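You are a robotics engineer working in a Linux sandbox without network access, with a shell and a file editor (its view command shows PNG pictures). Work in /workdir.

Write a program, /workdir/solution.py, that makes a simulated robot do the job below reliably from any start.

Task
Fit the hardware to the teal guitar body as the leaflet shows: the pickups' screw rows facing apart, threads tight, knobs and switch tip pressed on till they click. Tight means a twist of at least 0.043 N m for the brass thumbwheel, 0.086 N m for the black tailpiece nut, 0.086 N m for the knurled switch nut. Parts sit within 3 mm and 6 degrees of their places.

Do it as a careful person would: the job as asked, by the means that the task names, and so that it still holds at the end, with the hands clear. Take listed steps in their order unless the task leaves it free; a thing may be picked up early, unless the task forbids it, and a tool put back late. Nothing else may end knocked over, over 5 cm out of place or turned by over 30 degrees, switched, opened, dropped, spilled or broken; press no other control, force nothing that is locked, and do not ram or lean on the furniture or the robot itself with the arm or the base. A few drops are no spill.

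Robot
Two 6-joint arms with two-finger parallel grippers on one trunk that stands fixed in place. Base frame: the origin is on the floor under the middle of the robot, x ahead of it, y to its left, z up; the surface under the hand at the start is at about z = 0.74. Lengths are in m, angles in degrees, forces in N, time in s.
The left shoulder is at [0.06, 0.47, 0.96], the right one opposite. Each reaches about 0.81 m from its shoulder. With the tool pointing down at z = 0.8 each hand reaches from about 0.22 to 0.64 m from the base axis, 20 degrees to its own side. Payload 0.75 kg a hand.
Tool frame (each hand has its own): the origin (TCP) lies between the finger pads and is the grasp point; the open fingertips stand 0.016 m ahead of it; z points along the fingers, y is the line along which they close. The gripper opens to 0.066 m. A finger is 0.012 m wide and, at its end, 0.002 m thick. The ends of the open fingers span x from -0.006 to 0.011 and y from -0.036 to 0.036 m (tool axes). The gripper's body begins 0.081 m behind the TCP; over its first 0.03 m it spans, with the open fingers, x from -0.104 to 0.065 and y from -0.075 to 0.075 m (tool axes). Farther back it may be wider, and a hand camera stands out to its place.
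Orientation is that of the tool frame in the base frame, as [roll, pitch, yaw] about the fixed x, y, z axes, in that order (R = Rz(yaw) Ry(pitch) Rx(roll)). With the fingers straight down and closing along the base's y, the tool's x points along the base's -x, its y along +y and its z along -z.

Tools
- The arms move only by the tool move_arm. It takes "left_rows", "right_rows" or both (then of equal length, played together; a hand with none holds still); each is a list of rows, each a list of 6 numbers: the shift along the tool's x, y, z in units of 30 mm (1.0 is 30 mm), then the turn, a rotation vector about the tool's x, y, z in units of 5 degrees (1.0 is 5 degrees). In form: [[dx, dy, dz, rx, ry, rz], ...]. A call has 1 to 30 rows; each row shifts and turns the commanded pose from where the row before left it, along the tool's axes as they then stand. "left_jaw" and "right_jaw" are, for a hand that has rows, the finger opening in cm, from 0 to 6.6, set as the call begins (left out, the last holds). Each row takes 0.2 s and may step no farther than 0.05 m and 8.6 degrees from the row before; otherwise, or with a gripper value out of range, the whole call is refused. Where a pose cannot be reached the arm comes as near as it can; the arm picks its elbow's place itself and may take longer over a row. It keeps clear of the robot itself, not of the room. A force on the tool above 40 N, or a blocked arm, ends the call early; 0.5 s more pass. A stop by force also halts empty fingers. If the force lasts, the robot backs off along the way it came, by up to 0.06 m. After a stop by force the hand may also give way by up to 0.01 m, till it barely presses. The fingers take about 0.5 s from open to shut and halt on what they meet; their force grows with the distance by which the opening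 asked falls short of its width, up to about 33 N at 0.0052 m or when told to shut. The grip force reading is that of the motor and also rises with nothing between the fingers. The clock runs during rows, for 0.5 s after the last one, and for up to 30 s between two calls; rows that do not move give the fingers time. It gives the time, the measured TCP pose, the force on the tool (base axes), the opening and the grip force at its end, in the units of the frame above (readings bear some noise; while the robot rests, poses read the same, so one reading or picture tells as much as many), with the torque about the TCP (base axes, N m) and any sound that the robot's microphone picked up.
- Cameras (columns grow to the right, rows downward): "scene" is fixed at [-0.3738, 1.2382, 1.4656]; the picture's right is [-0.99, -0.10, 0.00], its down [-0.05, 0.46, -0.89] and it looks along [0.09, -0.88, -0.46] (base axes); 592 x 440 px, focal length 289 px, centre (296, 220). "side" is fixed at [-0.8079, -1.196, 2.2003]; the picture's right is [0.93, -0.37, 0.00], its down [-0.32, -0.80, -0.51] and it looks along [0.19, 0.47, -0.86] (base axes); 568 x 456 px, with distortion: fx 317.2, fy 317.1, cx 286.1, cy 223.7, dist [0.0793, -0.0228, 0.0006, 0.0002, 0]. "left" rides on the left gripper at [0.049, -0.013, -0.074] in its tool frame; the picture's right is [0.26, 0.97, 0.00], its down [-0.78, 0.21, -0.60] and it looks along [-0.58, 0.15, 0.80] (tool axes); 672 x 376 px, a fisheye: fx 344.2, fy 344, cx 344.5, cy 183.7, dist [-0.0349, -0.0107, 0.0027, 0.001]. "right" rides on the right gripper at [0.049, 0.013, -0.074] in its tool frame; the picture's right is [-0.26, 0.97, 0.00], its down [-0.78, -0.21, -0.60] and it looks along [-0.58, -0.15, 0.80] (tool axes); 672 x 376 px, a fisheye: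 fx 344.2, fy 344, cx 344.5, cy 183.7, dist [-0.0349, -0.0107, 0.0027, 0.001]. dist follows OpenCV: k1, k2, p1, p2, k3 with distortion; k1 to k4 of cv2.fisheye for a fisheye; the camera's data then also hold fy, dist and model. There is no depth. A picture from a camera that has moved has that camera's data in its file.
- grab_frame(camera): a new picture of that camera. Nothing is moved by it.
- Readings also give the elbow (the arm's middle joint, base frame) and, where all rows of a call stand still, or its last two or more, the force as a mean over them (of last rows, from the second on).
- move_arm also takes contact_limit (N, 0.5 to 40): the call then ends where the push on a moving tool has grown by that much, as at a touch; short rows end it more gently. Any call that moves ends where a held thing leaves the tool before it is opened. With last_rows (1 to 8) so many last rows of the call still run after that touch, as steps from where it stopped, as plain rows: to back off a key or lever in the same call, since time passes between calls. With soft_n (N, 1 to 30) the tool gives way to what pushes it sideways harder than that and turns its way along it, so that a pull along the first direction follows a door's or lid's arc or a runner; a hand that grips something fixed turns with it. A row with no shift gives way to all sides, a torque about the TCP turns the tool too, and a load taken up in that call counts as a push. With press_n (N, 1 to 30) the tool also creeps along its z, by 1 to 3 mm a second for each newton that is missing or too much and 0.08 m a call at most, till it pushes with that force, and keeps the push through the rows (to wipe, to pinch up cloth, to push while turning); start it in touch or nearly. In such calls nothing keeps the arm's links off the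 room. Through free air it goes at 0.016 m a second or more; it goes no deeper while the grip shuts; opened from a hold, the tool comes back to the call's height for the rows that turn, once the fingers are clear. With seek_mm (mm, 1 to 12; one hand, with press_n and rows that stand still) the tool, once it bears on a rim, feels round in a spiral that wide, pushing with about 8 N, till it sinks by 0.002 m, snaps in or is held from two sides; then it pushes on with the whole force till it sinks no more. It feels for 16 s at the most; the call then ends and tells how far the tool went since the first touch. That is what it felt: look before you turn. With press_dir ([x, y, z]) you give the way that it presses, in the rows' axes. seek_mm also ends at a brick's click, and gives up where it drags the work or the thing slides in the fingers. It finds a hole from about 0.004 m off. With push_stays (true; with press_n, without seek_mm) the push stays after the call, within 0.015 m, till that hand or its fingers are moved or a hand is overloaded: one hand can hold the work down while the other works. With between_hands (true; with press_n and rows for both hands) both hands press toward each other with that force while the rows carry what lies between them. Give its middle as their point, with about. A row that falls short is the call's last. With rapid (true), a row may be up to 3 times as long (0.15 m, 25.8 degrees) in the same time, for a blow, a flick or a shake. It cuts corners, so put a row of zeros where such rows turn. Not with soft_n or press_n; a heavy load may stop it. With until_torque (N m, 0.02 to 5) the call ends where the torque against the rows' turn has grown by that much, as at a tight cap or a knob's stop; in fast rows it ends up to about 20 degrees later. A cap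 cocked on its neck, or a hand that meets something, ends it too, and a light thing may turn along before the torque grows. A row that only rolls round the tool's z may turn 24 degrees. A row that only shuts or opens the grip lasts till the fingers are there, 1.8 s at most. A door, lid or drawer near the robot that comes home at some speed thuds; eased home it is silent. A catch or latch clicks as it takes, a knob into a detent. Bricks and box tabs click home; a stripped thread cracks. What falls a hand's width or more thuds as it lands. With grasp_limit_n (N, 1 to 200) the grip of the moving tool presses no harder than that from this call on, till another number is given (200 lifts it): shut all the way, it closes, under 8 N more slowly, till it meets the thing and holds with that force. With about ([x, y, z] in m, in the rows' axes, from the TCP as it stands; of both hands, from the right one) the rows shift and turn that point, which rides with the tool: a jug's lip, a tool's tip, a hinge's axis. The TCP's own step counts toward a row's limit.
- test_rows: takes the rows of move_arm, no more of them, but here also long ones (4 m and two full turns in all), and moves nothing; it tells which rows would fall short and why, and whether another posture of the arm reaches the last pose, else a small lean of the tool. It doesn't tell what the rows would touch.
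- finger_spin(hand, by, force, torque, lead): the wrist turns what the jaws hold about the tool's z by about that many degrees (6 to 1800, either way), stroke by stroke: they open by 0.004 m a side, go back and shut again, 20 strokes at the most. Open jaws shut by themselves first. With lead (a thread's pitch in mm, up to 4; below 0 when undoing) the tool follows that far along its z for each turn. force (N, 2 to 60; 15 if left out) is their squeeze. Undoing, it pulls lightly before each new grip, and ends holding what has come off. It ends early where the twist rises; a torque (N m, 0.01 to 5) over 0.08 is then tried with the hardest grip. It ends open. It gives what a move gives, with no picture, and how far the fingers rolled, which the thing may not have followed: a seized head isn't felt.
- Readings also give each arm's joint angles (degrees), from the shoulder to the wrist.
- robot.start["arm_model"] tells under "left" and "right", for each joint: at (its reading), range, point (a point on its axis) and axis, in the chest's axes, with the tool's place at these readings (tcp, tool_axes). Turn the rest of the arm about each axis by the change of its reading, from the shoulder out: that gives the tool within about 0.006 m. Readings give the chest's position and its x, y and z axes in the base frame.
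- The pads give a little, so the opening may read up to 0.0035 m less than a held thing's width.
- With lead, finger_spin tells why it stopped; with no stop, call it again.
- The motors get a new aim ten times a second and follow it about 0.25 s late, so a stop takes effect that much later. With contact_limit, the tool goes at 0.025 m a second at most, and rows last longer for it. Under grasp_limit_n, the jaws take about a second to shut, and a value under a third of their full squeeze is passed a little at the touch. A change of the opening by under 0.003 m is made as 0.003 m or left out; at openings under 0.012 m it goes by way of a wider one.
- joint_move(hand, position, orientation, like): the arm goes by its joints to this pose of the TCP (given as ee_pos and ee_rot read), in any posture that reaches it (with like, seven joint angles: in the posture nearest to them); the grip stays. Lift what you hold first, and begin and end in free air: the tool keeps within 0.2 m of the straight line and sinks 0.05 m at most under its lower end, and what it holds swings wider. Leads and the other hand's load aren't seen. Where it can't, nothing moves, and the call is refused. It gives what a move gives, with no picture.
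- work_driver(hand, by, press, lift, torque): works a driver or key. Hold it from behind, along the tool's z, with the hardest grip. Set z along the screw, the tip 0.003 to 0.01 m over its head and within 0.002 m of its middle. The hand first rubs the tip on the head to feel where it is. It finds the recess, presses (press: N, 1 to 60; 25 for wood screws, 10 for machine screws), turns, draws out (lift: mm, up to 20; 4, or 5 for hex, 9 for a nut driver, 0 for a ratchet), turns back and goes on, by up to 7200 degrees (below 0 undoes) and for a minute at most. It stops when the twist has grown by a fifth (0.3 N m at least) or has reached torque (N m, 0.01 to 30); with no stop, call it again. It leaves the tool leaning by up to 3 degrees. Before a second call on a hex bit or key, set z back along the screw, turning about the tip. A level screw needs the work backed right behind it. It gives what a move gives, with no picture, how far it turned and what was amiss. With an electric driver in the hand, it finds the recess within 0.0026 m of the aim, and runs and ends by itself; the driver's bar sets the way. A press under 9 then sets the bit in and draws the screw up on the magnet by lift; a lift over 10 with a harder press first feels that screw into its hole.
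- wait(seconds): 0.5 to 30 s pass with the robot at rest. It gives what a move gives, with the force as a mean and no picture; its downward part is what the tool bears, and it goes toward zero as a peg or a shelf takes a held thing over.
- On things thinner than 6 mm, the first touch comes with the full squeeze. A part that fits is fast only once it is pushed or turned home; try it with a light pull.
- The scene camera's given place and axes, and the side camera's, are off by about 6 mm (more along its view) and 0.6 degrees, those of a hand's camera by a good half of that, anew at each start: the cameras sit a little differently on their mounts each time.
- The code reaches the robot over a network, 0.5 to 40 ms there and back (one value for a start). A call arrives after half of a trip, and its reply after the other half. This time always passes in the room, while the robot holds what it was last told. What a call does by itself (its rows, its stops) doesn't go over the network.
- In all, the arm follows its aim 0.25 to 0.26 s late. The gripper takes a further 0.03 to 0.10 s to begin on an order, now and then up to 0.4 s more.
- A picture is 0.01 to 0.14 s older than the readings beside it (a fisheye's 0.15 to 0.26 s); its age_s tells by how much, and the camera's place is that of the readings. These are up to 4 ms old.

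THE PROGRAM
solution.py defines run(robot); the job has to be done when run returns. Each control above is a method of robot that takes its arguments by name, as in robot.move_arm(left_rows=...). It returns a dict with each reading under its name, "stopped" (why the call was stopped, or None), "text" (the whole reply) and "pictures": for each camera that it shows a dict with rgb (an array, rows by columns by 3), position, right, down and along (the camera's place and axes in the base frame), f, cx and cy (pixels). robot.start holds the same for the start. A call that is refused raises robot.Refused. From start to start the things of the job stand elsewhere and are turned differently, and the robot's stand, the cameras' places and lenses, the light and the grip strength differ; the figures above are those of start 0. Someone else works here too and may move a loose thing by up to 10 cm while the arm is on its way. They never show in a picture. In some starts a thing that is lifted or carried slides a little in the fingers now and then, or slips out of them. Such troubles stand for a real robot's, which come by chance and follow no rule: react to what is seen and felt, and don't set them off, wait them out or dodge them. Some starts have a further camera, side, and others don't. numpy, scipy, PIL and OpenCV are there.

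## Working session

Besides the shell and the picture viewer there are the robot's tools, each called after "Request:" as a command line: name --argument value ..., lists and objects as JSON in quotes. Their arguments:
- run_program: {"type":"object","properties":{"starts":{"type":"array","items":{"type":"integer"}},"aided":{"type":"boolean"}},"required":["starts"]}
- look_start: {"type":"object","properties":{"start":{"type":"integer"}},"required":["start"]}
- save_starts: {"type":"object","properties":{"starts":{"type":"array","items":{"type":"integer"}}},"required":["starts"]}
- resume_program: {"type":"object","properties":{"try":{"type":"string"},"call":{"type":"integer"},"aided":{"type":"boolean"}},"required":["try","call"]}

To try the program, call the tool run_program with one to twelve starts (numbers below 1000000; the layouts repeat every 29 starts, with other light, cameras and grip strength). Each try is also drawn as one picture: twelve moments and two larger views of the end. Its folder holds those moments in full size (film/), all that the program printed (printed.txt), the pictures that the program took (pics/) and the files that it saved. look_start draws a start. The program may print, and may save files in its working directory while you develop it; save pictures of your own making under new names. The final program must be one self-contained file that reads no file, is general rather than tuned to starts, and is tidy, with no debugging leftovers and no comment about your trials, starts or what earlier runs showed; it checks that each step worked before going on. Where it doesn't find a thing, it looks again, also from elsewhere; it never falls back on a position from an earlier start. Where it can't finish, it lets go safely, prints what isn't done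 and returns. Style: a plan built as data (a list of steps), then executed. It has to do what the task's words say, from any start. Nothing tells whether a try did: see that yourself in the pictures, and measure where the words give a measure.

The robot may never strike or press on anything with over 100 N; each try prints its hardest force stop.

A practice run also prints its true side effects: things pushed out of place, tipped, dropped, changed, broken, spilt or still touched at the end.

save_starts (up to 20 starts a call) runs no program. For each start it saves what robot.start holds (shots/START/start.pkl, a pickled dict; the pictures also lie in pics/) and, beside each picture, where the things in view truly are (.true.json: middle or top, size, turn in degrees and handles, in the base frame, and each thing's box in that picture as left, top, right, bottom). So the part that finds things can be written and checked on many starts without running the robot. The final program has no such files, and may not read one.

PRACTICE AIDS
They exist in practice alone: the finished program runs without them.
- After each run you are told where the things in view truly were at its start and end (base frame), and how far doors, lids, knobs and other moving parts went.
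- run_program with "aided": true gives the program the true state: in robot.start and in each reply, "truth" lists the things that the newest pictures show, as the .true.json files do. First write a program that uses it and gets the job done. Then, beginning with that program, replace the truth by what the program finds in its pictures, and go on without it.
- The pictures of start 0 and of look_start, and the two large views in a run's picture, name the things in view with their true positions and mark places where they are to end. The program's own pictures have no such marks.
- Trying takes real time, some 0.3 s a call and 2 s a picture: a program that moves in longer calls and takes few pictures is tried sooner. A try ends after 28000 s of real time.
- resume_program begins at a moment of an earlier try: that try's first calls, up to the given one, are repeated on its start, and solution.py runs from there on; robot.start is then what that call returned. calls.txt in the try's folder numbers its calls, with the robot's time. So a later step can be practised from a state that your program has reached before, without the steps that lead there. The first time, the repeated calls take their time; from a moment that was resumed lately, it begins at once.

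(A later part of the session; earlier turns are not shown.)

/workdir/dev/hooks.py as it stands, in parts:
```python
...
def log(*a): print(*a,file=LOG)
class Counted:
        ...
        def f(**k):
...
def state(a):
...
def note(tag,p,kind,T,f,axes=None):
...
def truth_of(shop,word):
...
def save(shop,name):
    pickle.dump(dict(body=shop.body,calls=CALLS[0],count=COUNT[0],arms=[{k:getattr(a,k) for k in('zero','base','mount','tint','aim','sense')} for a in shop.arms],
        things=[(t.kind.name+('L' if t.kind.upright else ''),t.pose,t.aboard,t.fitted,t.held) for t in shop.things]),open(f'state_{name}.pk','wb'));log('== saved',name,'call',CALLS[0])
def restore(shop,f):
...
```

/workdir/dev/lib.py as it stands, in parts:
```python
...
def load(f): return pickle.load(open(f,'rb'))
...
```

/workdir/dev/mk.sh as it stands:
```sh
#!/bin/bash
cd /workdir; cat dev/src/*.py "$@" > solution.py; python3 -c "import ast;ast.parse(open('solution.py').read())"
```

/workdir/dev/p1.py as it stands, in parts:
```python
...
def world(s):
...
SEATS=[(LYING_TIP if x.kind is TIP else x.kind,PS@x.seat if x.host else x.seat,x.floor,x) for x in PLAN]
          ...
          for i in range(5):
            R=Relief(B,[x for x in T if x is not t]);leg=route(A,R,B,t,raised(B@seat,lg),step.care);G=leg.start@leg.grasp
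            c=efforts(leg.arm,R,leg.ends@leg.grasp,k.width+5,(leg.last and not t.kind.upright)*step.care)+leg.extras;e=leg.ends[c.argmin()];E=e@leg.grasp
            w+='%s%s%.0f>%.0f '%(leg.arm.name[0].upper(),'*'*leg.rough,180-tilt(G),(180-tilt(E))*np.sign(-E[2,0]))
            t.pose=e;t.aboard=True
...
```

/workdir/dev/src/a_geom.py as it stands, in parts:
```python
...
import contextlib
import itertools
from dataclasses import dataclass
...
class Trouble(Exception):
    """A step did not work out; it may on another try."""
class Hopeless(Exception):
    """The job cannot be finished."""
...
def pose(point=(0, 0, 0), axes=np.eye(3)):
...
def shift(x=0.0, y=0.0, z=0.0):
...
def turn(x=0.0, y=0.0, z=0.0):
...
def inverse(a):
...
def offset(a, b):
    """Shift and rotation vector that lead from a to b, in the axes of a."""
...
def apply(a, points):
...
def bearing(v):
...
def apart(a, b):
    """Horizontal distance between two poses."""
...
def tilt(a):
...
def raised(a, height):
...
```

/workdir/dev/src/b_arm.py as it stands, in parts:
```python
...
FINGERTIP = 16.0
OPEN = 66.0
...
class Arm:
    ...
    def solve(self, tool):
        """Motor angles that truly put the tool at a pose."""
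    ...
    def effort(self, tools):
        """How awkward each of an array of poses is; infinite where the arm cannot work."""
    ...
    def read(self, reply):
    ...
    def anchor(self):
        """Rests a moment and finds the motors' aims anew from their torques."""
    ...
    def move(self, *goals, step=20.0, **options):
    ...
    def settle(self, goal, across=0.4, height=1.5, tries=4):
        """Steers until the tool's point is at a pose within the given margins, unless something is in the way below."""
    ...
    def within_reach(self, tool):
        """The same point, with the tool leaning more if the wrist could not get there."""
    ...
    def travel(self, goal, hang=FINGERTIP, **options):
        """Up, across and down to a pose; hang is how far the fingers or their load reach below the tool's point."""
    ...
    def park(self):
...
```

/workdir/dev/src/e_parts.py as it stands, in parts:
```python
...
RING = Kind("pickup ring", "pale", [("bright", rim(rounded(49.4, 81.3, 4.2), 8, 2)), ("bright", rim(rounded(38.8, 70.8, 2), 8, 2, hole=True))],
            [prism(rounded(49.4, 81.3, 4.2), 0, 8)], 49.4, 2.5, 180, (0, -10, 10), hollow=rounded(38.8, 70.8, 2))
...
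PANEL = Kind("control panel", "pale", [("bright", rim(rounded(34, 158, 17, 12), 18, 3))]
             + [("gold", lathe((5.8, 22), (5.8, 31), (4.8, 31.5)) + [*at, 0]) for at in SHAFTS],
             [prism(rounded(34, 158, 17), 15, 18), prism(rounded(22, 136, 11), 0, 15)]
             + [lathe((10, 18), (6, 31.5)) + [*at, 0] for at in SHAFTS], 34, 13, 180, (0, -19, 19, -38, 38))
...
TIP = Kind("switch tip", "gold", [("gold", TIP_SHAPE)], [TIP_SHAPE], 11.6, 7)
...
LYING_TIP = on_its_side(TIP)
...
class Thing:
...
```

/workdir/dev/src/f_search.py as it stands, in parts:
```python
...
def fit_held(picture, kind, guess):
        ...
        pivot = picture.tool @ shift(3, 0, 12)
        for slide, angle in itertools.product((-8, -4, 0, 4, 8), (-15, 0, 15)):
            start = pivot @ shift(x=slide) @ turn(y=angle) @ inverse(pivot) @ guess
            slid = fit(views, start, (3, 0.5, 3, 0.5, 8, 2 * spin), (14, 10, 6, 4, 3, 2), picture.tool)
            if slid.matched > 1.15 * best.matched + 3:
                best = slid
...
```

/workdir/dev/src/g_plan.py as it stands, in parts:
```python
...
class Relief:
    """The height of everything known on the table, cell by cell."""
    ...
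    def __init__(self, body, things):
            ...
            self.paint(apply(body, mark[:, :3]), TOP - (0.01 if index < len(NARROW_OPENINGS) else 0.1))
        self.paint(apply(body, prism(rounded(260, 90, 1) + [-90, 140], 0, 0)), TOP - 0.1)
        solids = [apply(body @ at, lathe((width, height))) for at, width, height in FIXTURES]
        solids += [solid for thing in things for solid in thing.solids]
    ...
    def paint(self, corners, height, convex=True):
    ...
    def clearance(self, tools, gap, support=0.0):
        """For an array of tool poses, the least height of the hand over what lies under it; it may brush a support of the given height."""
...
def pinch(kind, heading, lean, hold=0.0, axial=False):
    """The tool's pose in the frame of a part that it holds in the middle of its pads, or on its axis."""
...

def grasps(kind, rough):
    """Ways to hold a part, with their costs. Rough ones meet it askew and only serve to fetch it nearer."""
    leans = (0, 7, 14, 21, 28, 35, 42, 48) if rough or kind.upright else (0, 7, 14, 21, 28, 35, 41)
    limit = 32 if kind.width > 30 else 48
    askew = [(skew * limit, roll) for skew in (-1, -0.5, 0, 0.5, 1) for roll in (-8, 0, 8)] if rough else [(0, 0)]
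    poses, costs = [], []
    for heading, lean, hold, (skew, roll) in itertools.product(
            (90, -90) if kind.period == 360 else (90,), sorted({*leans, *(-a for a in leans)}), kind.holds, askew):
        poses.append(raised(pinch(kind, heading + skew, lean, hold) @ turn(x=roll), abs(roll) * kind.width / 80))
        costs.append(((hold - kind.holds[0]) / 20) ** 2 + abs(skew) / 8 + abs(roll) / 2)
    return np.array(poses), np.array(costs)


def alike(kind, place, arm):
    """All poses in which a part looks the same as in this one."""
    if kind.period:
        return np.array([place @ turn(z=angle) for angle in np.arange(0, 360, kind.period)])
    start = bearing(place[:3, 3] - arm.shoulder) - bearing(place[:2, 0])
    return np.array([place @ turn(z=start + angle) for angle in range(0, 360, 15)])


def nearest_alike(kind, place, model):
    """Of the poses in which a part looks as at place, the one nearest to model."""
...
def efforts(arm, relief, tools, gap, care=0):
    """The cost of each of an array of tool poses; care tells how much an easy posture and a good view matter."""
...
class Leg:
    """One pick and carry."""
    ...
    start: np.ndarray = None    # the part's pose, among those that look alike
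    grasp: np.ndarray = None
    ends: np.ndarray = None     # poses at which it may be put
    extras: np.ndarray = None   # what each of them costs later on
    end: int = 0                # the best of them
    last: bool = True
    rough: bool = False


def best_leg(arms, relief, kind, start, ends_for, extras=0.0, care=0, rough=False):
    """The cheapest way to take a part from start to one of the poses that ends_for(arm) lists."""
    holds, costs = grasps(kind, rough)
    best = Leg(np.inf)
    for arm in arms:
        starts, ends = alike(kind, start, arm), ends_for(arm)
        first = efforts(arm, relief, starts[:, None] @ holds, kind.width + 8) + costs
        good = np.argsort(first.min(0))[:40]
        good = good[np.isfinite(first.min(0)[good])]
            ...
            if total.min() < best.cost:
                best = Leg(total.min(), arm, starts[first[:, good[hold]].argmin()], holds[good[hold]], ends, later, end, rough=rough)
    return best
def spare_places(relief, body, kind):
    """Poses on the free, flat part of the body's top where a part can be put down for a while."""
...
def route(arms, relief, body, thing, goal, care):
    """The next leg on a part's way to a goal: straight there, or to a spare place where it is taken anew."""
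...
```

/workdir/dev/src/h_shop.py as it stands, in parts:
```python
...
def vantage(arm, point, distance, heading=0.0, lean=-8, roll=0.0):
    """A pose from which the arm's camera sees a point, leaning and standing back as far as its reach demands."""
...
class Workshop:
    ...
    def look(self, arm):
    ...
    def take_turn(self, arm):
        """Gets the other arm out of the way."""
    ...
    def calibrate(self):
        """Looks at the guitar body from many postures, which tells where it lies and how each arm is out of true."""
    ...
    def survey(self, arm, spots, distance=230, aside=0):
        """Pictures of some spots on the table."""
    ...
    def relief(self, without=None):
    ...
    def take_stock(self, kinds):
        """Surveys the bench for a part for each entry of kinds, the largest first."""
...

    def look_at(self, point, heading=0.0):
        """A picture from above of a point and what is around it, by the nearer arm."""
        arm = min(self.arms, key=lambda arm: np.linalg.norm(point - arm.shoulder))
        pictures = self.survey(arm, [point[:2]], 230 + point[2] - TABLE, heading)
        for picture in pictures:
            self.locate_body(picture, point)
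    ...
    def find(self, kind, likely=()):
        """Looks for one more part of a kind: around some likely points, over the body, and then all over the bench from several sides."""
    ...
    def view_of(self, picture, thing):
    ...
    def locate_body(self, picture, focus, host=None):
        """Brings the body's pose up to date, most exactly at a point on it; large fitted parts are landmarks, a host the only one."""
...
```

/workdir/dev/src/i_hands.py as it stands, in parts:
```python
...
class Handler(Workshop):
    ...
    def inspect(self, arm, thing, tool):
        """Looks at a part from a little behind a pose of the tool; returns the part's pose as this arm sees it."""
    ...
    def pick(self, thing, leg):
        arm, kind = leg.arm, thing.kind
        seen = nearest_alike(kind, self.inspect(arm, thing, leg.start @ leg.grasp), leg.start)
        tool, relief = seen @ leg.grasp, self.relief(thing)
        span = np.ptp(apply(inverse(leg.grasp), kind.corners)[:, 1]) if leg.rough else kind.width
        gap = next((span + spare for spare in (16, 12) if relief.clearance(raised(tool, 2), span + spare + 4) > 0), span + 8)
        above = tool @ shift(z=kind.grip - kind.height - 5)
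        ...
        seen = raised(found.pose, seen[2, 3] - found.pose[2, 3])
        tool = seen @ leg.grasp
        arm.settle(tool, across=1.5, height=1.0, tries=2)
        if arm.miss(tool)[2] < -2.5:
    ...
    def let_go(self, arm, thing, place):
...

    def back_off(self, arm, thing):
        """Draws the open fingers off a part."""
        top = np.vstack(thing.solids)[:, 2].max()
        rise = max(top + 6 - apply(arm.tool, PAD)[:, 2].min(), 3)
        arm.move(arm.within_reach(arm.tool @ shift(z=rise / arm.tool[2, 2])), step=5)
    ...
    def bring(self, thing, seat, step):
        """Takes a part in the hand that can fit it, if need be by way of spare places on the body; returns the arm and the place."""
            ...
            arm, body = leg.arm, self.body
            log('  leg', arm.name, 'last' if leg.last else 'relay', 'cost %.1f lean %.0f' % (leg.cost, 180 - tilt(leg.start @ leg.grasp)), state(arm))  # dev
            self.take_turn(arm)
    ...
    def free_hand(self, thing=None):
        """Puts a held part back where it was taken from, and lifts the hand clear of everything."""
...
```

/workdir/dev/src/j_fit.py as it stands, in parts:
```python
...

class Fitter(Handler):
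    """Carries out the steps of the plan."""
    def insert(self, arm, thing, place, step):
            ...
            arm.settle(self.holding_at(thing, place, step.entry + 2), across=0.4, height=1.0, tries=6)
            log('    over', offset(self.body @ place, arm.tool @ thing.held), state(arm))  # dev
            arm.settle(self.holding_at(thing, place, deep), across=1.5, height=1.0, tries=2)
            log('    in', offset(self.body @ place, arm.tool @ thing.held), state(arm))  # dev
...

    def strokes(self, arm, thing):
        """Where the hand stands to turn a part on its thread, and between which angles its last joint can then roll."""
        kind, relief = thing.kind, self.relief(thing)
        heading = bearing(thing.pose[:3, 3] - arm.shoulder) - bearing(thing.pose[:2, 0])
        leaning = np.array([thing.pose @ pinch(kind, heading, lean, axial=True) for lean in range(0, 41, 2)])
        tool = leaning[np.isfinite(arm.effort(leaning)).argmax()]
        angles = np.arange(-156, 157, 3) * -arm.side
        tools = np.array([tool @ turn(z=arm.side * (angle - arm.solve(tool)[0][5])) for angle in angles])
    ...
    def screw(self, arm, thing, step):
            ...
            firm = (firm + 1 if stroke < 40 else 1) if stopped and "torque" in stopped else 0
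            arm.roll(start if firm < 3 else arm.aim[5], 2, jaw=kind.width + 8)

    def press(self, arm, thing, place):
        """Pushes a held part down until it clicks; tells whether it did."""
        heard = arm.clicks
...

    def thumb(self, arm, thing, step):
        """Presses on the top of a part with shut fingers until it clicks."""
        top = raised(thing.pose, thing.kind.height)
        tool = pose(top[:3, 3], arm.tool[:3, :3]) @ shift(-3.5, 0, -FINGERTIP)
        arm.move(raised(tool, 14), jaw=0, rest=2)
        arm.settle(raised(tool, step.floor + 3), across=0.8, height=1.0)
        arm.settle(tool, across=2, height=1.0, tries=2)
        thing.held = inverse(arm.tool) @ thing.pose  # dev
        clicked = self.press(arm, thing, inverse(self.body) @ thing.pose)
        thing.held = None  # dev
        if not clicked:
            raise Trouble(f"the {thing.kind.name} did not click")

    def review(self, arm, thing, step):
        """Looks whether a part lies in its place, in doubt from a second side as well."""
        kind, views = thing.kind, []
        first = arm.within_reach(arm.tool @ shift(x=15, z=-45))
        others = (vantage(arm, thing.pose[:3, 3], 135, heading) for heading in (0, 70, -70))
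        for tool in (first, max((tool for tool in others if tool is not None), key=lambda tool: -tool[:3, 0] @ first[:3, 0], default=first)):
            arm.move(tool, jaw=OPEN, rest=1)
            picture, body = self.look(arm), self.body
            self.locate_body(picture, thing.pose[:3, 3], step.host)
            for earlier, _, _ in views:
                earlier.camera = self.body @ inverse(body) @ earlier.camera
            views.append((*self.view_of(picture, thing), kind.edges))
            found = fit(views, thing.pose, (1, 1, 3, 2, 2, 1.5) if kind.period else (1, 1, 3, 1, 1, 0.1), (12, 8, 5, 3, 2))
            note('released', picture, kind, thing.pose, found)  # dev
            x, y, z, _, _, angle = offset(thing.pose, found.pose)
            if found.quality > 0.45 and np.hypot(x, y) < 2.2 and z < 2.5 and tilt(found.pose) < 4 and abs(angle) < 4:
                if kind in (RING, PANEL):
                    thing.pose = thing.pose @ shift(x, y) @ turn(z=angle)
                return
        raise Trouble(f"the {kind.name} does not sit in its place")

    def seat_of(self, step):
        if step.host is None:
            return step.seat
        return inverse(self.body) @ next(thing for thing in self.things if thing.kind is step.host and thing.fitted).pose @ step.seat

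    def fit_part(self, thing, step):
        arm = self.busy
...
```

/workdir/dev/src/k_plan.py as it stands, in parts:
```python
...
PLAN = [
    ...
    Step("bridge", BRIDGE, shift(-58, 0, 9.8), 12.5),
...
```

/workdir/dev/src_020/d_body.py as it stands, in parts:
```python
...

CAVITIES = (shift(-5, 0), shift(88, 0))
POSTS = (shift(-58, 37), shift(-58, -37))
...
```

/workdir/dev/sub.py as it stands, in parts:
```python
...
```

```bash
cd /workdir; python3 dev/lay.py | grep -E '^(7|11|17|26) ' | cut -c1-250; cat > dev/p2.py <<'E'
from p1 import *
s=int(sys.argv[1]);idx=int(sys.argv[2]);B,T=world(s)
for k,seat,lg,step in SEATS[:idx]:
    c=[t for t in T if t.kind is k and not t.fitted]
    if c:c[0].pose=B@seat;c[0].fitted=True
k,seat,lg,step=SEATS[idx];t=[t for t in T if t.kind is k and not t.fitted][0];R=Relief(B,[x for x in T if x is not t])
print(k.name,t.pose[:3,3],bearing(t.pose[:2,0]),'goal',(B@seat)[:3,3],'stops',len(spare_places(R,B,k)))
for rough in(0,1):
  H,C=grasps(k,rough)
  for a in A:
    S=alike(k,t.pose,a)[:,None]@H;G=alike(k,raised(B@seat,lg),a)[:,None]@H
    e0=a.effort(S);e1=efforts(a,R,S,k.width+8);g0=a.effort(G);g1=efforts(a,R,G,k.width+5)
    print(rough,a.name,'start reach',np.isfinite(e0).sum(),'clear',np.isfinite(e1).sum(),'min span %.0f'%a.solve(S)[1].min(),'goal',np.isfinite(g0).sum(),np.isfinite(g1).sum(),'both',(np.isfinite(e1).any(0)&np.isfinite(g1).any(0)).sum(),'of',len(H))
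E
for x in "7 11" "11 11" "14 1" "17 7"; do python3 dev/p2.py $x; done
```

```text
7 16 [0.497, 0.077] -90.0 tailpiece(0.72,0.44 d0.66 y15) pickguard(0.62,-0.22 d0.61 y-89) thumbwheel(0.72,-0.31 d0.68 y-175) nut(0.76,-0.36 d0.70 y-43)
11 16 [0.497, 0.077] -90.0 tailpiece(0.74,0.38 d0.68 y2) pickguard(0.62,-0.23 d0.61 y-90) thumbwheel(0.68,-0.26 d0.66 y102)
17 16 [0.447, 0.077] -90.0 pickup(0.68,0.38 d0.62 y177) tailpiece(0.65,0.23 d0.63 y-180) thumbwheel(0.65,-0.18 d0.65 y126) nut(0.66,-0.24 d0.65 y25)
26 16 [0.447, 0.127] -90.0 tailpiece(0.78,0.41 d0.72 y71) pickguard(0.55,-0.18 d0.57 y-93 T13) nut(0.66,-0.34 d0.62 y49) nut(0.65,-0.06 d0.72 y-94)
control panel [ 344. -259.  740.] 176.00000000000003 goal [390.95 160.1  771.5 ] stops 3
0 left start reach 0 clear 0 min span 628 goal 128 127 both 0 of 65
0 right start reach 130 clear 127 min span 277 goal 6 5 both 5 of 65
1 left start reach 0 clear 0 min span 593 goal 1797 1663 both 0 of 1125
1 right start reach 1836 clear 1680 min span 188 goal 142 102 both 66 of 1125
control panel [ 426. -240.  740.] -154.0 goal [390.95 160.1  771.5 ] stops 3
0 left start reach 0 clear 0 min span 623 goal 128 127 both 0 of 65
0 right start reach 130 clear 120 min span 430 goal 6 5 both 5 of 65
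1 left start reach 0 clear 0 min span 606 goal 1797 1663 both 0 of 1125
1 right start reach 2246 clear 1965 min span 331 goal 142 102 both 100 of 1125
pickup [755. 324. 740.] -25.000000000000004 goal [413.75 -39.14 775.  ] stops 61
0 left start reach 0 clear 0 min span 693 goal 29 29 both 0 of 78
0 right start reach 0 clear 0 min span 914 goal 54 54 both 0 of 78
1 left start reach 0 clear 0 min span 589 goal 413 387 both 0 of 1350
1 right start reach 0 clear 0 min span 890 goal 923 878 both 0 of 1350
tailpiece [647. 235. 740.] -180.0 goal [447.  185.  788.5] stops 19
0 left start reach 0 clear 0 min span 596 goal 75 75 both 0 of 39
0 right start reach 0 clear 0 min span 810 goal 0 0 both 0 of 39
1 left start reach 260 clear 0 min span 479 goal 994 920 both 0 of 675
1 right start reach 0 clear 0 min span 755 goal 0 0 both 0 of 675
```

```bash
cd /workdir; cat > /tmp/e.py <<'E'
from sub import sub
import re
s=open('dev/src/g_plan.py').read()
a=s.index('def grasps(');b=s.index('def alike(')
s=s[:a]+'''def grasps(kind, rough):
    """Ways to hold a part: the tool's pose before and after the fingers shut, and the cost.

    Rough ones meet the part askew, so that it squares up between the pads; they only serve to fetch it nearer.
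    """
    leans = (0, 7, 14, 21, 28, 35, 42, 48) if rough or kind.upright else (0, 7, 14, 21, 28, 35, 41)
    limit = 10.5 if kind.width > 30 else 12
    askew = itertools.product(np.array([-4, -3, -1.5, 0, 1.5, 3, 4]) * limit, (-18, -8, 0, 8, 18)) if rough else [(0, 0)]
    ways = []
    for heading, lean, hold, (skew, roll) in itertools.product(
            (90, -90) if kind.period == 360 else (90,), sorted({*leans, *(-a for a in leans)}), kind.holds, askew):
        slope = np.sin(np.radians(abs(roll)))
        rise = max(-kind.width / 2 * slope, (kind.width / 2 + 10) * slope + min(1 - kind.grip, 0))
        square = raised(pinch(kind, heading, lean, hold), rise)
        met = shift(y=hold) @ turn(z=skew) @ shift(y=-hold) @ square @ shift(z=FINGERTIP) @ turn(x=roll) @ shift(z=-FINGERTIP)
        ways.append((met, square, ((hold - kind.holds[0]) / 20) ** 2 + abs(skew) / 8 + abs(roll) / 2))
    return [np.array(column) for column in zip(*ways)]


'''+s[b:]
open('dev/src/g_plan.py','w').write(s)
sub('g','def grasps(','@functools.cache\ndef grasps(')
sub('a','import itertools','import functools\nimport itertools')
sub('g','''    grasp: np.ndarray = None
''','''    approach: np.ndarray = None     # the tool's pose in the part's frame before the fingers shut
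    grasp: np.ndarray = None        # and after
''')
sub('g','''    last: bool = True
    rough: bool = False
''','''    last: bool = True
''')
sub('g','''    holds, costs = grasps(kind, rough)
''','''    approaches, holds, costs = grasps(kind, rough)
''')
sub('g','''starts[:, None] @ holds, kind.width + 8) + costs
        good = np.argsort(first.min(0))[:40]''','''starts[:, None] @ approaches, kind.width + 8 + 4 * rough) + costs
        good = np.argsort(first.min(0))[:80]''')
sub('g','''best = Leg(total.min(), arm, starts[first[:, good[hold]].argmin()], holds[good[hold]], ends, later, end, rough=rough)''',
'''way = good[hold]
                best = Leg(total.min(), arm, starts[first[:, way].argmin()], approaches[way], holds[way], ends, later, end)''')
sub('g','''        self.paint(apply(body, prism(rounded(260, 90, 1) + [-90, 140], 0, 0)), TOP - 0.1)
''','''        level = self.heights.copy()
        self.paint(apply(body, prism(ARM_REST, 0, 0)), TOP - 0.1)
        self.heights = np.minimum(self.heights, level)
''')
sub('d','''CAVITIES = ''','''ARM_REST = rounded(260, 90, 1) + [-90, 140]
CAVITIES = ''')
sub('i','self.inspect(arm, thing, leg.start @ leg.grasp)','self.inspect(arm, thing, leg.start @ leg.approach)')
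sub('i','tool, relief = seen @ leg.grasp, self.relief(thing)','tool, relief = seen @ leg.approach, self.relief(thing)')
sub('i','''        span = np.ptp(apply(inverse(leg.grasp), kind.corners)[:, 1]) if leg.rough else kind.width
''','''        across = abs(leg.approach[0, 1]) if kind.period else 1.0
        span = (kind.width + 14 * np.sqrt(max(1 - across ** 2, 0))) / across
''')
sub('i','        tool = seen @ leg.grasp\n','        tool = seen @ leg.approach\n')
sub('i','180 - tilt(leg.start @ leg.grasp)','180 - tilt(leg.start @ leg.approach)')
sub('f','''        for slide, angle in itertools.product((-8, -4, 0, 4, 8), (-15, 0, 15)):
            start = pivot @ shift(x=slide) @ turn(y=angle) @ inverse(pivot) @ guess
            slid = fit(views, start, (3, 0.5, 3, 0.5, 8, 2 * spin), (14, 10, 6, 4, 3, 2), picture.tool)
''','''        for slide, angle in itertools.product((0, -4, 4, -9, 9), (0, -15, 15)):
            start = pivot @ shift(x=slide) @ turn(y=angle) @ inverse(pivot) @ guess
            slid = fit(views, start, (3, 0.5, 3, 1.5, 8, 5 * spin), (16, 10, 6, 4, 3, 2), picture.tool)
''')
s=open('dev/src/j_fit.py').read()
a=s.index('    def thumb(')
s=s[:a]+'''    def thumb(self, arm, thing, step):
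        """Presses on the top of a part with shut fingers until it clicks."""
        tool = pose(apply(thing.pose, [0, 0, thing.kind.height]), self.over(arm, thing)[:3, :3]) @ shift(-3.5, 0, -FINGERTIP)
        arm.travel(raised(tool, 16), jaw=0, rest=2)
        arm.settle(raised(tool, step.floor + 3), across=0.8, height=1.0)
        arm.settle(tool, across=2, height=1.0, tries=2)
        thing.clicked = self.press(arm)
        arm.move(raised(arm.tool, 10), step=5)
        if not thing.clicked:
            raise Trouble(f"the {thing.kind.name} did not click")

    def examine(self, arm, thing, step):
        """Looks at a part's place from one side and then from another; yields the views so far."""
        point, views = thing.pose[:3, 3], []
        tools = [tool for tool in (vantage(arm, point, 135, heading) for heading in (0, 70, -70)) if tool is not None]
        first = arm.within_reach(arm.tool @ shift(x=15, z=-45)) if apart(arm.tool, thing.pose) < 30 > arm.tool[2, 3] - TOP - 30 else tools[0]
        for tool in (first, min(tools, key=lambda tool: tool[:3, 0] @ first[:3, 0])):
            arm.travel(tool, jaw=OPEN, rest=1)
            picture, body = self.look(arm), self.body
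            self.locate_body(picture, thing.pose[:3, 3], step.host)
            for earlier, _, _ in views:
                earlier.camera = self.body @ inverse(body) @ earlier.camera
            views.append((*self.view_of(picture, thing), thing.kind.edges))
            yield views

    def review(self, arm, thing, step):
        """Checks that a part lies in its place."""
        kind = thing.kind
        for views in self.examine(arm, thing, step):
            found = fit(views, thing.pose, (1, 1, 3, 2, 2, 1.5) if kind.period else (1, 1, 3, 1, 1, 0.1), (12, 8, 5, 3, 2))
            note('released', views[-1][0], kind, thing.pose, found)  # dev
            if found.quality > 0.45 and seated(found.pose, thing.pose):
                x, y, _, _, _, angle = offset(thing.pose, found.pose)
                if kind in (RING, PANEL):
                    thing.pose = thing.pose @ shift(x, y) @ turn(z=angle)
                return
        raise Trouble(f"the {kind.name} does not sit in its place")

    def relocate(self, thing, step):
        """Looks where a part is after a mishap: in or on its place, or anywhere else."""
        kind, seat = thing.kind, self.seat_of(step)
        if apart(thing.pose, self.body @ seat) < 20 and not kind.upright:
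            last = inverse(self.body) @ thing.pose
            place = nearest_alike(kind, seat, last)
            thing.pose, thing.aboard = self.body @ place, True
            arm = self.nearer_arm(thing.pose[:3, 3])
            self.take_turn(arm)
            *_, views = self.examine(arm, thing, step)
            guesses = [raised(place, height) for height in (0, step.floor, step.entry)] + [last]
            guesses += [raised(place, step.entry / 2) @ turn(x=angle) for angle in (-12, 12) if kind.period]
            fits = [fit(views, self.body @ guess, (3, 3, 4, 6, 6, 4 if kind.period else 0.1), (16, 12, 8, 5, 3, 2)) for guess in guesses]
            found = max(fits, key=lambda each: each.matched)
            note('relocated', views[-1][0], kind, thing.pose, found)  # dev
            if found.quality > 0.5:
                thing.started = seated(found.pose, thing.pose, step.floor if step.torque or step.push and not thing.clicked else 0)
                if not thing.started:
                    thing.pose, thing.clicked = found.pose, False
                return thing
        self.things.remove(thing)
        likely = [thing.pose] if thing.source is None else [thing.pose, self.body @ thing.source]
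        return self.find(step.kind, [place[:3, 3] for place in likely])

    def seat_of(self, step):
        if step.host is None:
            return step.seat
        return inverse(self.body) @ next(thing for thing in self.things if thing.kind is step.host and thing.fitted).pose @ step.seat

    def fit_part(self, thing, step):
        if not thing.started:
            arm, place = self.bring(thing, self.seat_of(step), step)
            self.insert(arm, thing, place, step)
            thing.clicked = step.push and self.press(arm)
            self.let_go(arm, thing, place)
            self.back_off(arm, thing, step.floor)
        if step.torque:
            self.screw(self.busy, thing, step)
        if step.push and not thing.clicked:
            self.thumb(self.busy, thing, step)
        self.review(self.busy, thing, step)
        thing.fitted = True

    def carry_out(self, step):
        """Fits the next part, starting over where something goes wrong."""
        loose = [thing for thing in self.things if thing.kind.name == step.kind.name and not thing.fitted]
        thing = min(loose, key=lambda thing: thing.pose[0, 3]) if loose else None
        for attempt in range(7):
            try:
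                if thing is None or thing not in self.things:
                    thing = self.find(step.kind)
                elif attempt:
                    thing = self.relocate(thing, step)
                return self.fit_part(thing, step)
            except Trouble as trouble:
                print(f"{step.title}: {trouble}")
                log('TROUBLE', trouble, state(self.busy))  # dev
                self.free_hand(thing)
        raise Hopeless(f"the {step.kind.name} could not be fitted")
'''
open('dev/src/j_fit.py','w').write(s)
sub('j','''class Fitter(Handler):''','''def seated(found, place, allowance=0.0):
    """Whether a part seen at one pose sits at another, or by no more than an allowance above it."""
    x, y, z, _, _, angle = offset(place, found)
    return np.hypot(x, y) < 2.2 and z < 2.5 + allowance and tilt(found) < 4 and abs(angle) < 4


class Fitter(Handler):''')
sub('j','''    def strokes(self, arm, thing):''','''    def over(self, arm, thing):
        """The most upright pose in which the tool reaches around a round part."""
        heading = bearing(thing.pose[:3, 3] - arm.shoulder) - bearing(thing.pose[:2, 0])
        leaning = np.array([thing.pose @ pinch(thing.kind, heading, lean, axial=True) for lean in range(0, 41, 2)])
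        return leaning[np.isfinite(arm.effort(leaning)).argmax()]

    def strokes(self, arm, thing):''')
sub('j','''        kind, relief = thing.kind, self.relief(thing)
        heading = bearing(thing.pose[:3, 3] - arm.shoulder) - bearing(thing.pose[:2, 0])
        leaning = np.array([thing.pose @ pinch(kind, heading, lean, axial=True) for lean in range(0, 41, 2)])
        tool = leaning[np.isfinite(arm.effort(leaning)).argmax()]
''','''        kind, relief, tool = thing.kind, self.relief(thing), self.over(arm, thing)
''')
sub('j','''            arm.roll(start if firm < 3 else arm.aim[5], 2, jaw=kind.width + 8)
''','''            arm.roll(start if firm < 3 else arm.aim[5], 2, jaw=kind.width + 8)
        self.back_off(arm, thing)
''')
sub('j','''    def press(self, arm, thing, place):
        """Pushes a held part down until it clicks; tells whether it did."""''','''    def press(self, arm):
        """Pushes down harder and harder until something clicks; tells whether it did."""''')
sub('j','''offset(self.body @ place, arm.tool @ thing.held), state(arm))  # dev
            if arm.clicks''','''apply(inverse(self.body), arm.tool[:3, 3]), state(arm))  # dev
            if arm.clicks''')
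sub('j','''        first = arm.within_reach(arm.tool @ shift(x=15, z=-45)) if apart(arm.tool, thing.pose) < 30 > arm.tool[2, 3] - TOP - 30 else tools[0]
''','''        close = np.linalg.norm(arm.tool[:3, 3] - point) < 60
        first = arm.within_reach(arm.tool @ shift(x=15, z=-45)) if close else tools[0]
''')
sub('i','''    def back_off(self, arm, thing):
        """Draws the open fingers off a part."""
        top = np.vstack(thing.solids)[:, 2].max()
''','''    def back_off(self, arm, thing, proud=0.0):
        """Draws the open fingers off a part, which may stand proud of its place."""
        top = np.vstack(thing.solids)[:, 2].max() + proud
''')
sub('h','''    def look_at(self, point, heading=0.0):
        """A picture from above of a point and what is around it, by the nearer arm."""
        arm = min(self.arms, key=lambda arm: np.linalg.norm(point - arm.shoulder))
        pictures = self.survey(arm, [point[:2]], 230 + point[2] - TABLE, heading)
''','''    def nearer_arm(self, point):
        return min(self.arms, key=lambda arm: np.linalg.norm(point - arm.shoulder))

    def look_at(self, point):
        """A picture from above of a point and what is around it."""
        pictures = self.survey(self.nearer_arm(point), [point[:2]], 230 + np.clip(point[2] - TABLE, 0, 47))
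''')
sub('dev/p1.py','G=leg.start@leg.grasp','G=leg.start@leg.approach');sub('dev/p1.py',"'*'*leg.rough","'*'*(not np.allclose(leg.grasp,leg.approach))")
sub('dev/hooks.py',"t.pose,t.aboard,t.fitted,t.held)","t.pose,t.aboard,t.started,t.clicked,t.fitted,t.held,t.source)")
E
PYTHONPATH=dev python3 /tmp/e.py; (python3 dev/p1.py 14 17 3 8 > /tmp/p_a.txt & python3 dev/p1.py 7 11 26 27 > /tmp/p_b.txt; wait); cat /tmp/p_a.txt /tmp/p_b.txt
```

```text
14 13s piup:L0>0  piup:L*43>-42 R14>14  ping:L0>0  ping:L14>-14  thel:R0>0 L0>0 [312 L0] thel:R0>0 L0>0 [312 L0] brge:L0>0  tace:L0>0  taut:R0>0 L0>0 [45 L0] taut:R0>0 L0>0 [93 L0] ouck:R0>0 L7>7  coel:R21>-21  knob:R14>14  knob:R0>0 L0>0  knob:R0>0 L0>0  knob:R28>28 L0>0  pird:R0>0  swte:R14>14  swut:R7>7 [312 L0] swip:R7>7 R42>-48 R7>7 
17 12s piup:L0>0  piup:L*11>-7 R14>-14  ping:L0>0  ping:L14>-14  thel:R21>21 L0>0 [312 L0] thel:R0>0 L0>0 [312 L0] brge:L0>0  tace:L*21>-21 L0>0  taut:R0>0 L0>0 [54 L0] taut:R21>21 L0>0 [90 L0] ouck:R0>0 L7>7  coel:R35>-35  knob:R0>0 L0>0  knob:R0>0 L0>0  knob:R0>0 L0>0  knob:R0>0 L0>0  pird:R0>0  swte:R14>14  swut:R35>35 R14>14 [102 L10] swip:R14>-14 R42>-48 R14>14 
3 8s piup:L7>7  piup:L0>0 R7>7  ping:L*21>-21 L7>7  ping:L0>0 R7>7  thel:R0>0 L7>7 [312 L0] thel:R21>21 L0>0 [312 L0] brge:L0>0  tace:L0>0  taut:R0>0 L0>0 [60 L0] taut:R0>0 L0>0 [93 L0] ouck:R0>0 L0>0  coel:R21>-21  knob:R28>-28 L0>0  knob:R14>14  knob:R0>0 L0>0  knob:R14>14 L0>0  pird:R0>0  swte:R7>7  swut:R7>7 [312 L2] swip:R42>-48 R7>7 
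8 9s piup:L7>-7  piup:L0>0 R7>7  ping:L7>7  ping:L0>0 R7>7  thel:R0>0 L7>7 [312 L0] thel:R21>21 L0>0 [312 L0] brge:L0>0  tace:L*35>-35 L0>0  taut:R0>0 L0>0 [60 L0] taut:R0>0 L0>0 [93 L0] ouck:R0>0 L0>0  coel:R21>-21  knob:R7>7  knob:R14>14  knob:R7>7 L0>0  knob:R0>0 L0>0  pird:R0>0  swte:R21>-21  swut:R7>7 [312 L2] swip:R7>-7 R42>-48 R7>7 
7 13s piup:L7>7  piup:L28>-28  ping:L7>7  ping:L28>-28  thel:R28>28 L7>7 [312 L0] thel:R7>7 L7>7 [312 L0] brge:L0>0  tace:L*28>-28 L0>0  taut:R41>41 L0>0 [54 L0] taut:R7>7 L7>7 [87 L0] ouck:R0>0 L7>7  coel:R35>-35  knob:R7>7 L7>7  knob:R7>7 L7>7  knob:R7>7 L7>7  knob:R14>14 L7>7  pird:R14>14  swte:R28>-28  swut:R28>28 [48 L20] swip:R42>-48 R28>-28 
11 11s piup:L7>7  piup:L28>-28  ping:L7>7  ping:L28>-28  thel:R7>7 L7>7 [312 L0] thel:R21>21 L0>0 [312 L0] brge:L0>0  tace:L*42>-42 L0>0  taut:R7>7 L7>7 [54 L0] taut:R7>7 L7>7 [87 L0] ouck:R0>0 L7>7  coel:R35>-35  knob:R7>7 L7>7  knob:R7>7 L7>7  knob:R7>7 L7>7  knob:R35>35 L0>0  pird:R14>14  swte:R28>-28  swut:R28>28 [48 L20] swip:FAIL 
26 10s piup:L0>0  piup:L7>7  ping:L0>0  ping:L7>7  thel:L0>0 [312 L0] thel:R7>7 L0>0 [312 L0] brge:L0>0  tace:L41>-41  taut:R14>14 L0>0 [48 L0] taut:FAIL [87 L0] ouck:R7>7 L0>0  coel:R41>41  knob:R7>7 L0>0  knob:R7>7 L0>0  knob:R7>7 L0>0  knob:R14>14 L0>0  pird:R7>7  swte:R21>-21  swut:R28>28 [48 L18] swip:R42>-48 R28>-28 
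27 11s piup:L0>0 R21>-21  piup:L0>0 R7>7  ping:L0>0 R21>-21  ping:L7>7 R7>7  thel:L21>21 [66 L14] thel:R14>14 L7>7 [312 L0] brge:L*14>-14 L14>-14  tace:L*35>-35 L7>7  taut:R7>7 L14>14 [57 L8] taut:R7>7 L0>0 [93 L0] ouck:R28>28 L0>0  coel:R14>-14  knob:R28>28 L7>7  knob:R14>14  knob:R7>7 L0>0  knob:R7>7 L0>0  pird:R0>0  swte:R14>14  swut:R14>14 [312 L6] swip:R7>-7 R42>-48 R14>14 
```

```bash
cd /workdir; cat > dev/p2.py <<'E'
from p1 import *
s=int(sys.argv[1]);idx=int(sys.argv[2]);B,T=world(s)
for k,seat,lg,step in SEATS[:idx]:
    c=[t for t in T if t.kind is k and not t.fitted]
    if c:c[0].pose=B@seat;c[0].fitted=True
k,seat,lg,step=SEATS[idx];t=[t for t in T if t.kind is k and not t.fitted][0];R=Relief(B,[x for x in T if x is not t])
print(k.name,t.pose[:3,3],bearing(t.pose[:2,0]),'goal',(B@seat)[:3,3],'stops',len(spare_places(R,B,k)))
for rough in(False,True):
  H,H2,C=grasps(k,rough)
  for a in A:
    S=alike(k,t.pose,a)[:,None]@H
    e0=a.effort(S);e1=efforts(a,R,S,k.width+8);ok=np.isfinite(e0)
    print(rough,a.name,'start reach',ok.sum(),'clear',np.isfinite(e1).sum(),'min span %.0f'%a.solve(S)[1].min(),'of',len(H))
    if not rough and a.name=='right':
      for i,j in zip(*np.nonzero(a.solve(S)[1]<605)):print('  ',a.solve(S[i,j])[0].round(),a.solve(S[i,j])[1].round(),round(180-tilt(S[i,j])),R.clearance(S[i,j],k.width+8).round(1))
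E
python3 dev/p2.py 26 9; python3 - <<'E'
import pickle
d=pickle.load(open('/workdir/shots/0/start.pkl','rb'))
print([j['range'] for j in d['arm_model']['right']['joints']] if 'joints' in d['arm_model']['right'] else d['arm_model']['right'])
E
```

```text
tailpiece nut [646. -57. 740.] -94.0 goal [406. 235. 796.] stops 35
False left start reach 0 clear 0 min span 651 of 13
False right start reach 0 clear 0 min span 580 of 13
   [  42.   78.   24.  -31.   49. -129.] 602.0 41 -42.9
   [  39.   69.   41.  -23.   33. -146.] 586.0 41 -14.0
   [  38.   75.   26.  -14.   46. -155.] 601.0 35 -3.5
   [  35.   67.   45.   -0.   27. -180.] 580.0 41 -14.0
   [  35.   72.   32.   -0.   41. -180.] 596.0 35 -3.5
   [ 32.  69.  41.  23.  33. 146.] 586.0 41 -6.9
   [ 32.  75.  26.  14.  46. 155.] 601.0 35 5.0
   [ 29.  78.  24.  31.  49. 129.] 602.0 41 -6.9
   [ 39.  70.  38. -22.  34.  32.] 589.0 41 -16.1
   [35. 74. 27. -0. 44.  0.] 600.0 35 -5.3
   [35. 68. 42. -0. 29.  0.] 584.0 41 -16.1
   [ 32.  70.  38.  22.  34. -32.] 589.0 41 5.0
True left start reach 0 clear 0 min span 629 of 525
True right start reach 195 clear 28 min span 558 of 525
{'at': [40.17, 6.4, 0.0, 93.86, 0.05, 80.42, 40.02], 'range': [[-175.0, 175.0], [-104.0, 70.0], [0.0, 0.0], [2.0, 178.0], [-175.0, 175.0], [-105.0, 126.0], [-175.0, 175.0]], 'point': [[0.06, -0.47, -0.0481], [0.06, -0.47, 0.0], [0.06, -0.47, 0.0], [0.1308, -0.4102, 0.2915], [0.2812, -0.2833, 0.2559], [0.3564, -0.2198, 0.238], [0.3554, -0.2206, 0.1333]], 'axis': [[0.0, 0.0, 1.0], [-0.645, 0.7642, 0.0], [0.0, 0.0, 0.0], [-0.645, 0.7642, 0.0], [0.752, 0.6347, -0.1781], [-0.6449, 0.7643, 0.0009], [-0.0097, -0.007, -0.9999]], 'slides': [False, False, False, False, False, False, False], 'tcp': [0.3545, -0.2213, 0.0383], 'tool_axes': [[-1.0, -0.0016, 0.0089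], [-0.0017, 1.0, -0.007], [-0.0089, -0.007, -0.9999]]}
```

```bash
cd /workdir; PYTHONPATH=dev python3 - <<'E'
from sub import sub
sub('g','for rough in (False, True)[:2 if kind.period else 1]:','for rough in (False, True):')
sub('g','''    limit = 10.5 if kind.width > 30 else 12
    askew = itertools.product(np.array([-4, -3, -1.5, 0, 1.5, 3, 4]) * limit, (-18, -8, 0, 8, 18)) if rough else [(0, 0)]
''','''    skews = np.array([-4, -3, -1.5, 0, 1.5, 3, 4]) * (10.5 if kind.width > 30 else 12) if kind.period else (0,)
    askew = itertools.product(skews, (-18, -8, 0, 8, 18)) if rough else [(0, 0)]
''')
E
cat > dev/p3.py <<'E'
from p1 import *
rng=np.random.default_rng(1)
for s in map(int,sys.argv[1:]):
  B,T0=world(s);T=[Thing(k,B@seat,True) for k,seat,lg,step in SEATS[:-1]];k,seat,lg,step=SEATS[-1];R=Relief(B,T)
  print(s,'stops',len(spare_places(R,B,TIP)),len(spare_places(R,B,LYING_TIP)))
  for n in range(8):
    while 1:
      p=shift(rng.uniform(280,740),rng.uniform(-500,B[1,3]-260),740)@turn(z=rng.uniform(0,360))
      if np.hypot(p[0,3]-60,p[1,3]+470)<720:break
    t=Thing(k,p);w='%s %d: '%(p[:2,3].round(),bearing(p[:2,0]))
    try:
      for i in range(6):
        leg=route(A,R,B,t,raised(B@seat,lg),step.care);G=leg.start@leg.approach;e=leg.ends[leg.end];E=e@leg.grasp
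        w+='%s%s%.0f>%.0f(%.0f) '%(leg.arm.name[0].upper(),'*'*(not np.allclose(leg.grasp,leg.approach)),180-tilt(G),(180-tilt(E))*np.sign(-E[2,0]),leg.cost);t.pose=e;t.aboard=True
        if leg.last and t.kind.upright:t.pose=e@t.kind.upright[1];t.kind=t.kind.upright[0]
        elif leg.last:break
    except Trouble:w+='FAIL'
    print('  ',w,flush=True)
E
(python3 dev/p3.py 11 > /tmp/p_a.txt & python3 dev/p3.py 26 > /tmp/p_b.txt; wait); cat /tmp/p_a.txt /tmp/p_b.txt; python3 dev/p1.py 26 | grep -o 'taut.*ouck'
```

```text
11 stops 35 61
   [ 515. -199.] 51: R28>-28(28) R42>-48(19) R28>-28(9) 
   [ 716. -401.] 152: FAIL
   [ 661. -370.] -162: R*28>-28(31) R42>-48(19) R28>-28(9) 
   [ 293. -261.] -166: R42>-48(19) R28>-28(9) 
   [ 432. -250.] 109: R28>-28(28) R42>-48(19) R28>-28(9) 
   [ 489. -458.] 145: R42>-48(19) R28>-28(9) 
   [ 374. -417.] -89: FAIL
   [ 409. -346.] -6: R42>-48(19) R28>-28(9) 
26 stops 35 61
   [ 515. -151.] 51: R*28>-28(30) R42>-48(19) R28>-28(8) 
   [ 716. -386.] 152: R*42>42(36) L42>-48(19) R28>-28(8) 
   [ 661. -350.] -162: R*28>-28(30) R42>-48(19) R28>-28(8) 
   [ 293. -223.] -166: R42>-48(19) R28>-28(8) 
   [ 432. -211.] 109: R28>-28(27) R42>-48(19) R28>-28(8) 
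   [ 489. -451.] 145: R42>-48(19) R28>-28(8) 
   [ 374. -404.] -89: FAIL
   [ 409. -322.] -6: R42>-48(19) R28>-28(8) 
taut:R14>14 L0>0 [48 L0] taut:R*49>48 L0>0 [87 L0] ouck
```

```bash
cd /workdir; PYTHONPATH=dev python3 - <<'E'
from sub import sub
sub('g','''    extras = np.array([best_leg(arms, relief, kind, stop, **options).cost for stop in stops]) + (8 if thing.aboard else 3)
    for rough in (False, True):
        detour = best_leg(arms, relief, kind, thing.pose, lambda arm: np.vstack([alike(kind, stop, arm) for stop in stops] or [np.zeros((0, 4, 4))]),
                          extras, rough=rough)
        detour.last = False
        if np.isfinite(min(direct.cost, detour.cost)):
            return min(direct, detour, key=lambda leg: leg.cost)
''','''    at_stops = functools.cache(lambda arm: np.array([place for stop in stops for place in alike(kind, stop, arm)]))
    extras = np.array([best_leg(arms, relief, kind, stop, **options).cost for stop in stops]) + (8 if thing.aboard else 3)
    for hops, rough in ((1, False), (2, False), (1, True)):
        if hops > 1:
            extras = np.minimum(extras, [best_leg(arms, relief, kind, stop, at_stops, extras).cost + 8 for stop in stops])
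        detour = best_leg(arms, relief, kind, thing.pose, at_stops, extras, rough=rough)
        detour.last = False
        if np.isfinite(min(direct.cost, detour.cost)):
            return min(direct, detour, key=lambda leg: leg.cost)
''')
E
(time python3 dev/p3.py 11 > /tmp/p_a.txt & python3 dev/p3.py 0 > /tmp/p_b.txt; wait) 2>&1 | grep real; cat /tmp/p_a.txt /tmp/p_b.txt
cat > dev/x6.py <<'E'
import traceback
def run(robot):
    s=Fitter(Counted(robot));n=int(os.getcwd().split('start')[-1])
    todo=TODO.get(n,range(len(PLAN)))
    if RESUME:restore(s,'/workdir/runs/'+RESUME);s.arms[0].anchor();s.arms[1].anchor();log('== saved stock')
    else:s.calibrate();s.take_stock([x.kind for x in PLAN]);save(s,'stock')
    fails=[]
    for i in todo:
        st=PLAN[i];log('STEP',i,st.title,'t%.0f'%LAST[0].get('t',0))
        try:
            s.carry_out(st)
        except Exception as e:
            log('FAILED',i,e if isinstance(e,(Trouble,Hopeless)) else traceback.format_exc());fails.append(i)
            try:s.free_hand()
            except Exception:pass
            for t in s.things:t.held=None
            if len(fails)>2:break
        log('  truth',truth_of(s,st.kind.name.split()[-1]));save(s,i)
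    for a in s.arms:a.park()
    log('END fails',fails,'t%.0f'%LAST[0].get('t',0))
E
cat > dev/go.sh <<'E'
#!/bin/bash
# go.sh TODO-dict [resume-file]
cd /workdir; echo "TODO=$1;RESUME='$2'" > /tmp/cfg.py; dev/mk.sh dev/hooks.py /tmp/cfg.py dev/x6.py
E
chmod +x dev/go.sh; dev/go.sh "{0:[4,8],2:[11,12,13],3:[17,18,19],14:[1,3],18:[17,10],7:[17,18]}"
```

```text
real	0m41.708s
11 stops 35 61
   [ 515. -199.] 51: R28>-28(28) R42>-48(19) R28>-28(9) 
   [ 716. -401.] 152: FAIL
   [ 661. -370.] -162: R*28>-28(31) R42>-48(19) R28>-28(9) 
   [ 293. -261.] -166: R42>-48(19) R28>-28(9) 
   [ 432. -250.] 109: R28>-28(28) R42>-48(19) R28>-28(9) 
   [ 489. -458.] 145: R42>-48(19) R28>-28(9) 
   [ 374. -417.] -89: FAIL
   [ 409. -346.] -6: R42>-48(19) R28>-28(9) 
0 stops 36 61
   [ 515. -246.] 51: R7>-7(16) R42>-48(12) R7>7(2) 
   [ 716. -417.] 152: R*28>-28(24) L42>-48(12) R7>7(2) 
   [ 661. -391.] -162: R*14>14(19) R42>-48(12) R7>7(2) 
   [ 293. -299.] -166: R42>-48(12) R7>7(2) 
   [ 432. -289.] 109: R7>-7(16) R42>-48(12) R7>7(2) 
   [ 489. -464.] 145: R42>-48(12) R7>7(2) 
   [ 374. -430.] -89: R7>7(16) R42>-48(12) R7>7(2) 
   [ 409. -370.] -6: R42>-48(12) R7>7(2) 
```

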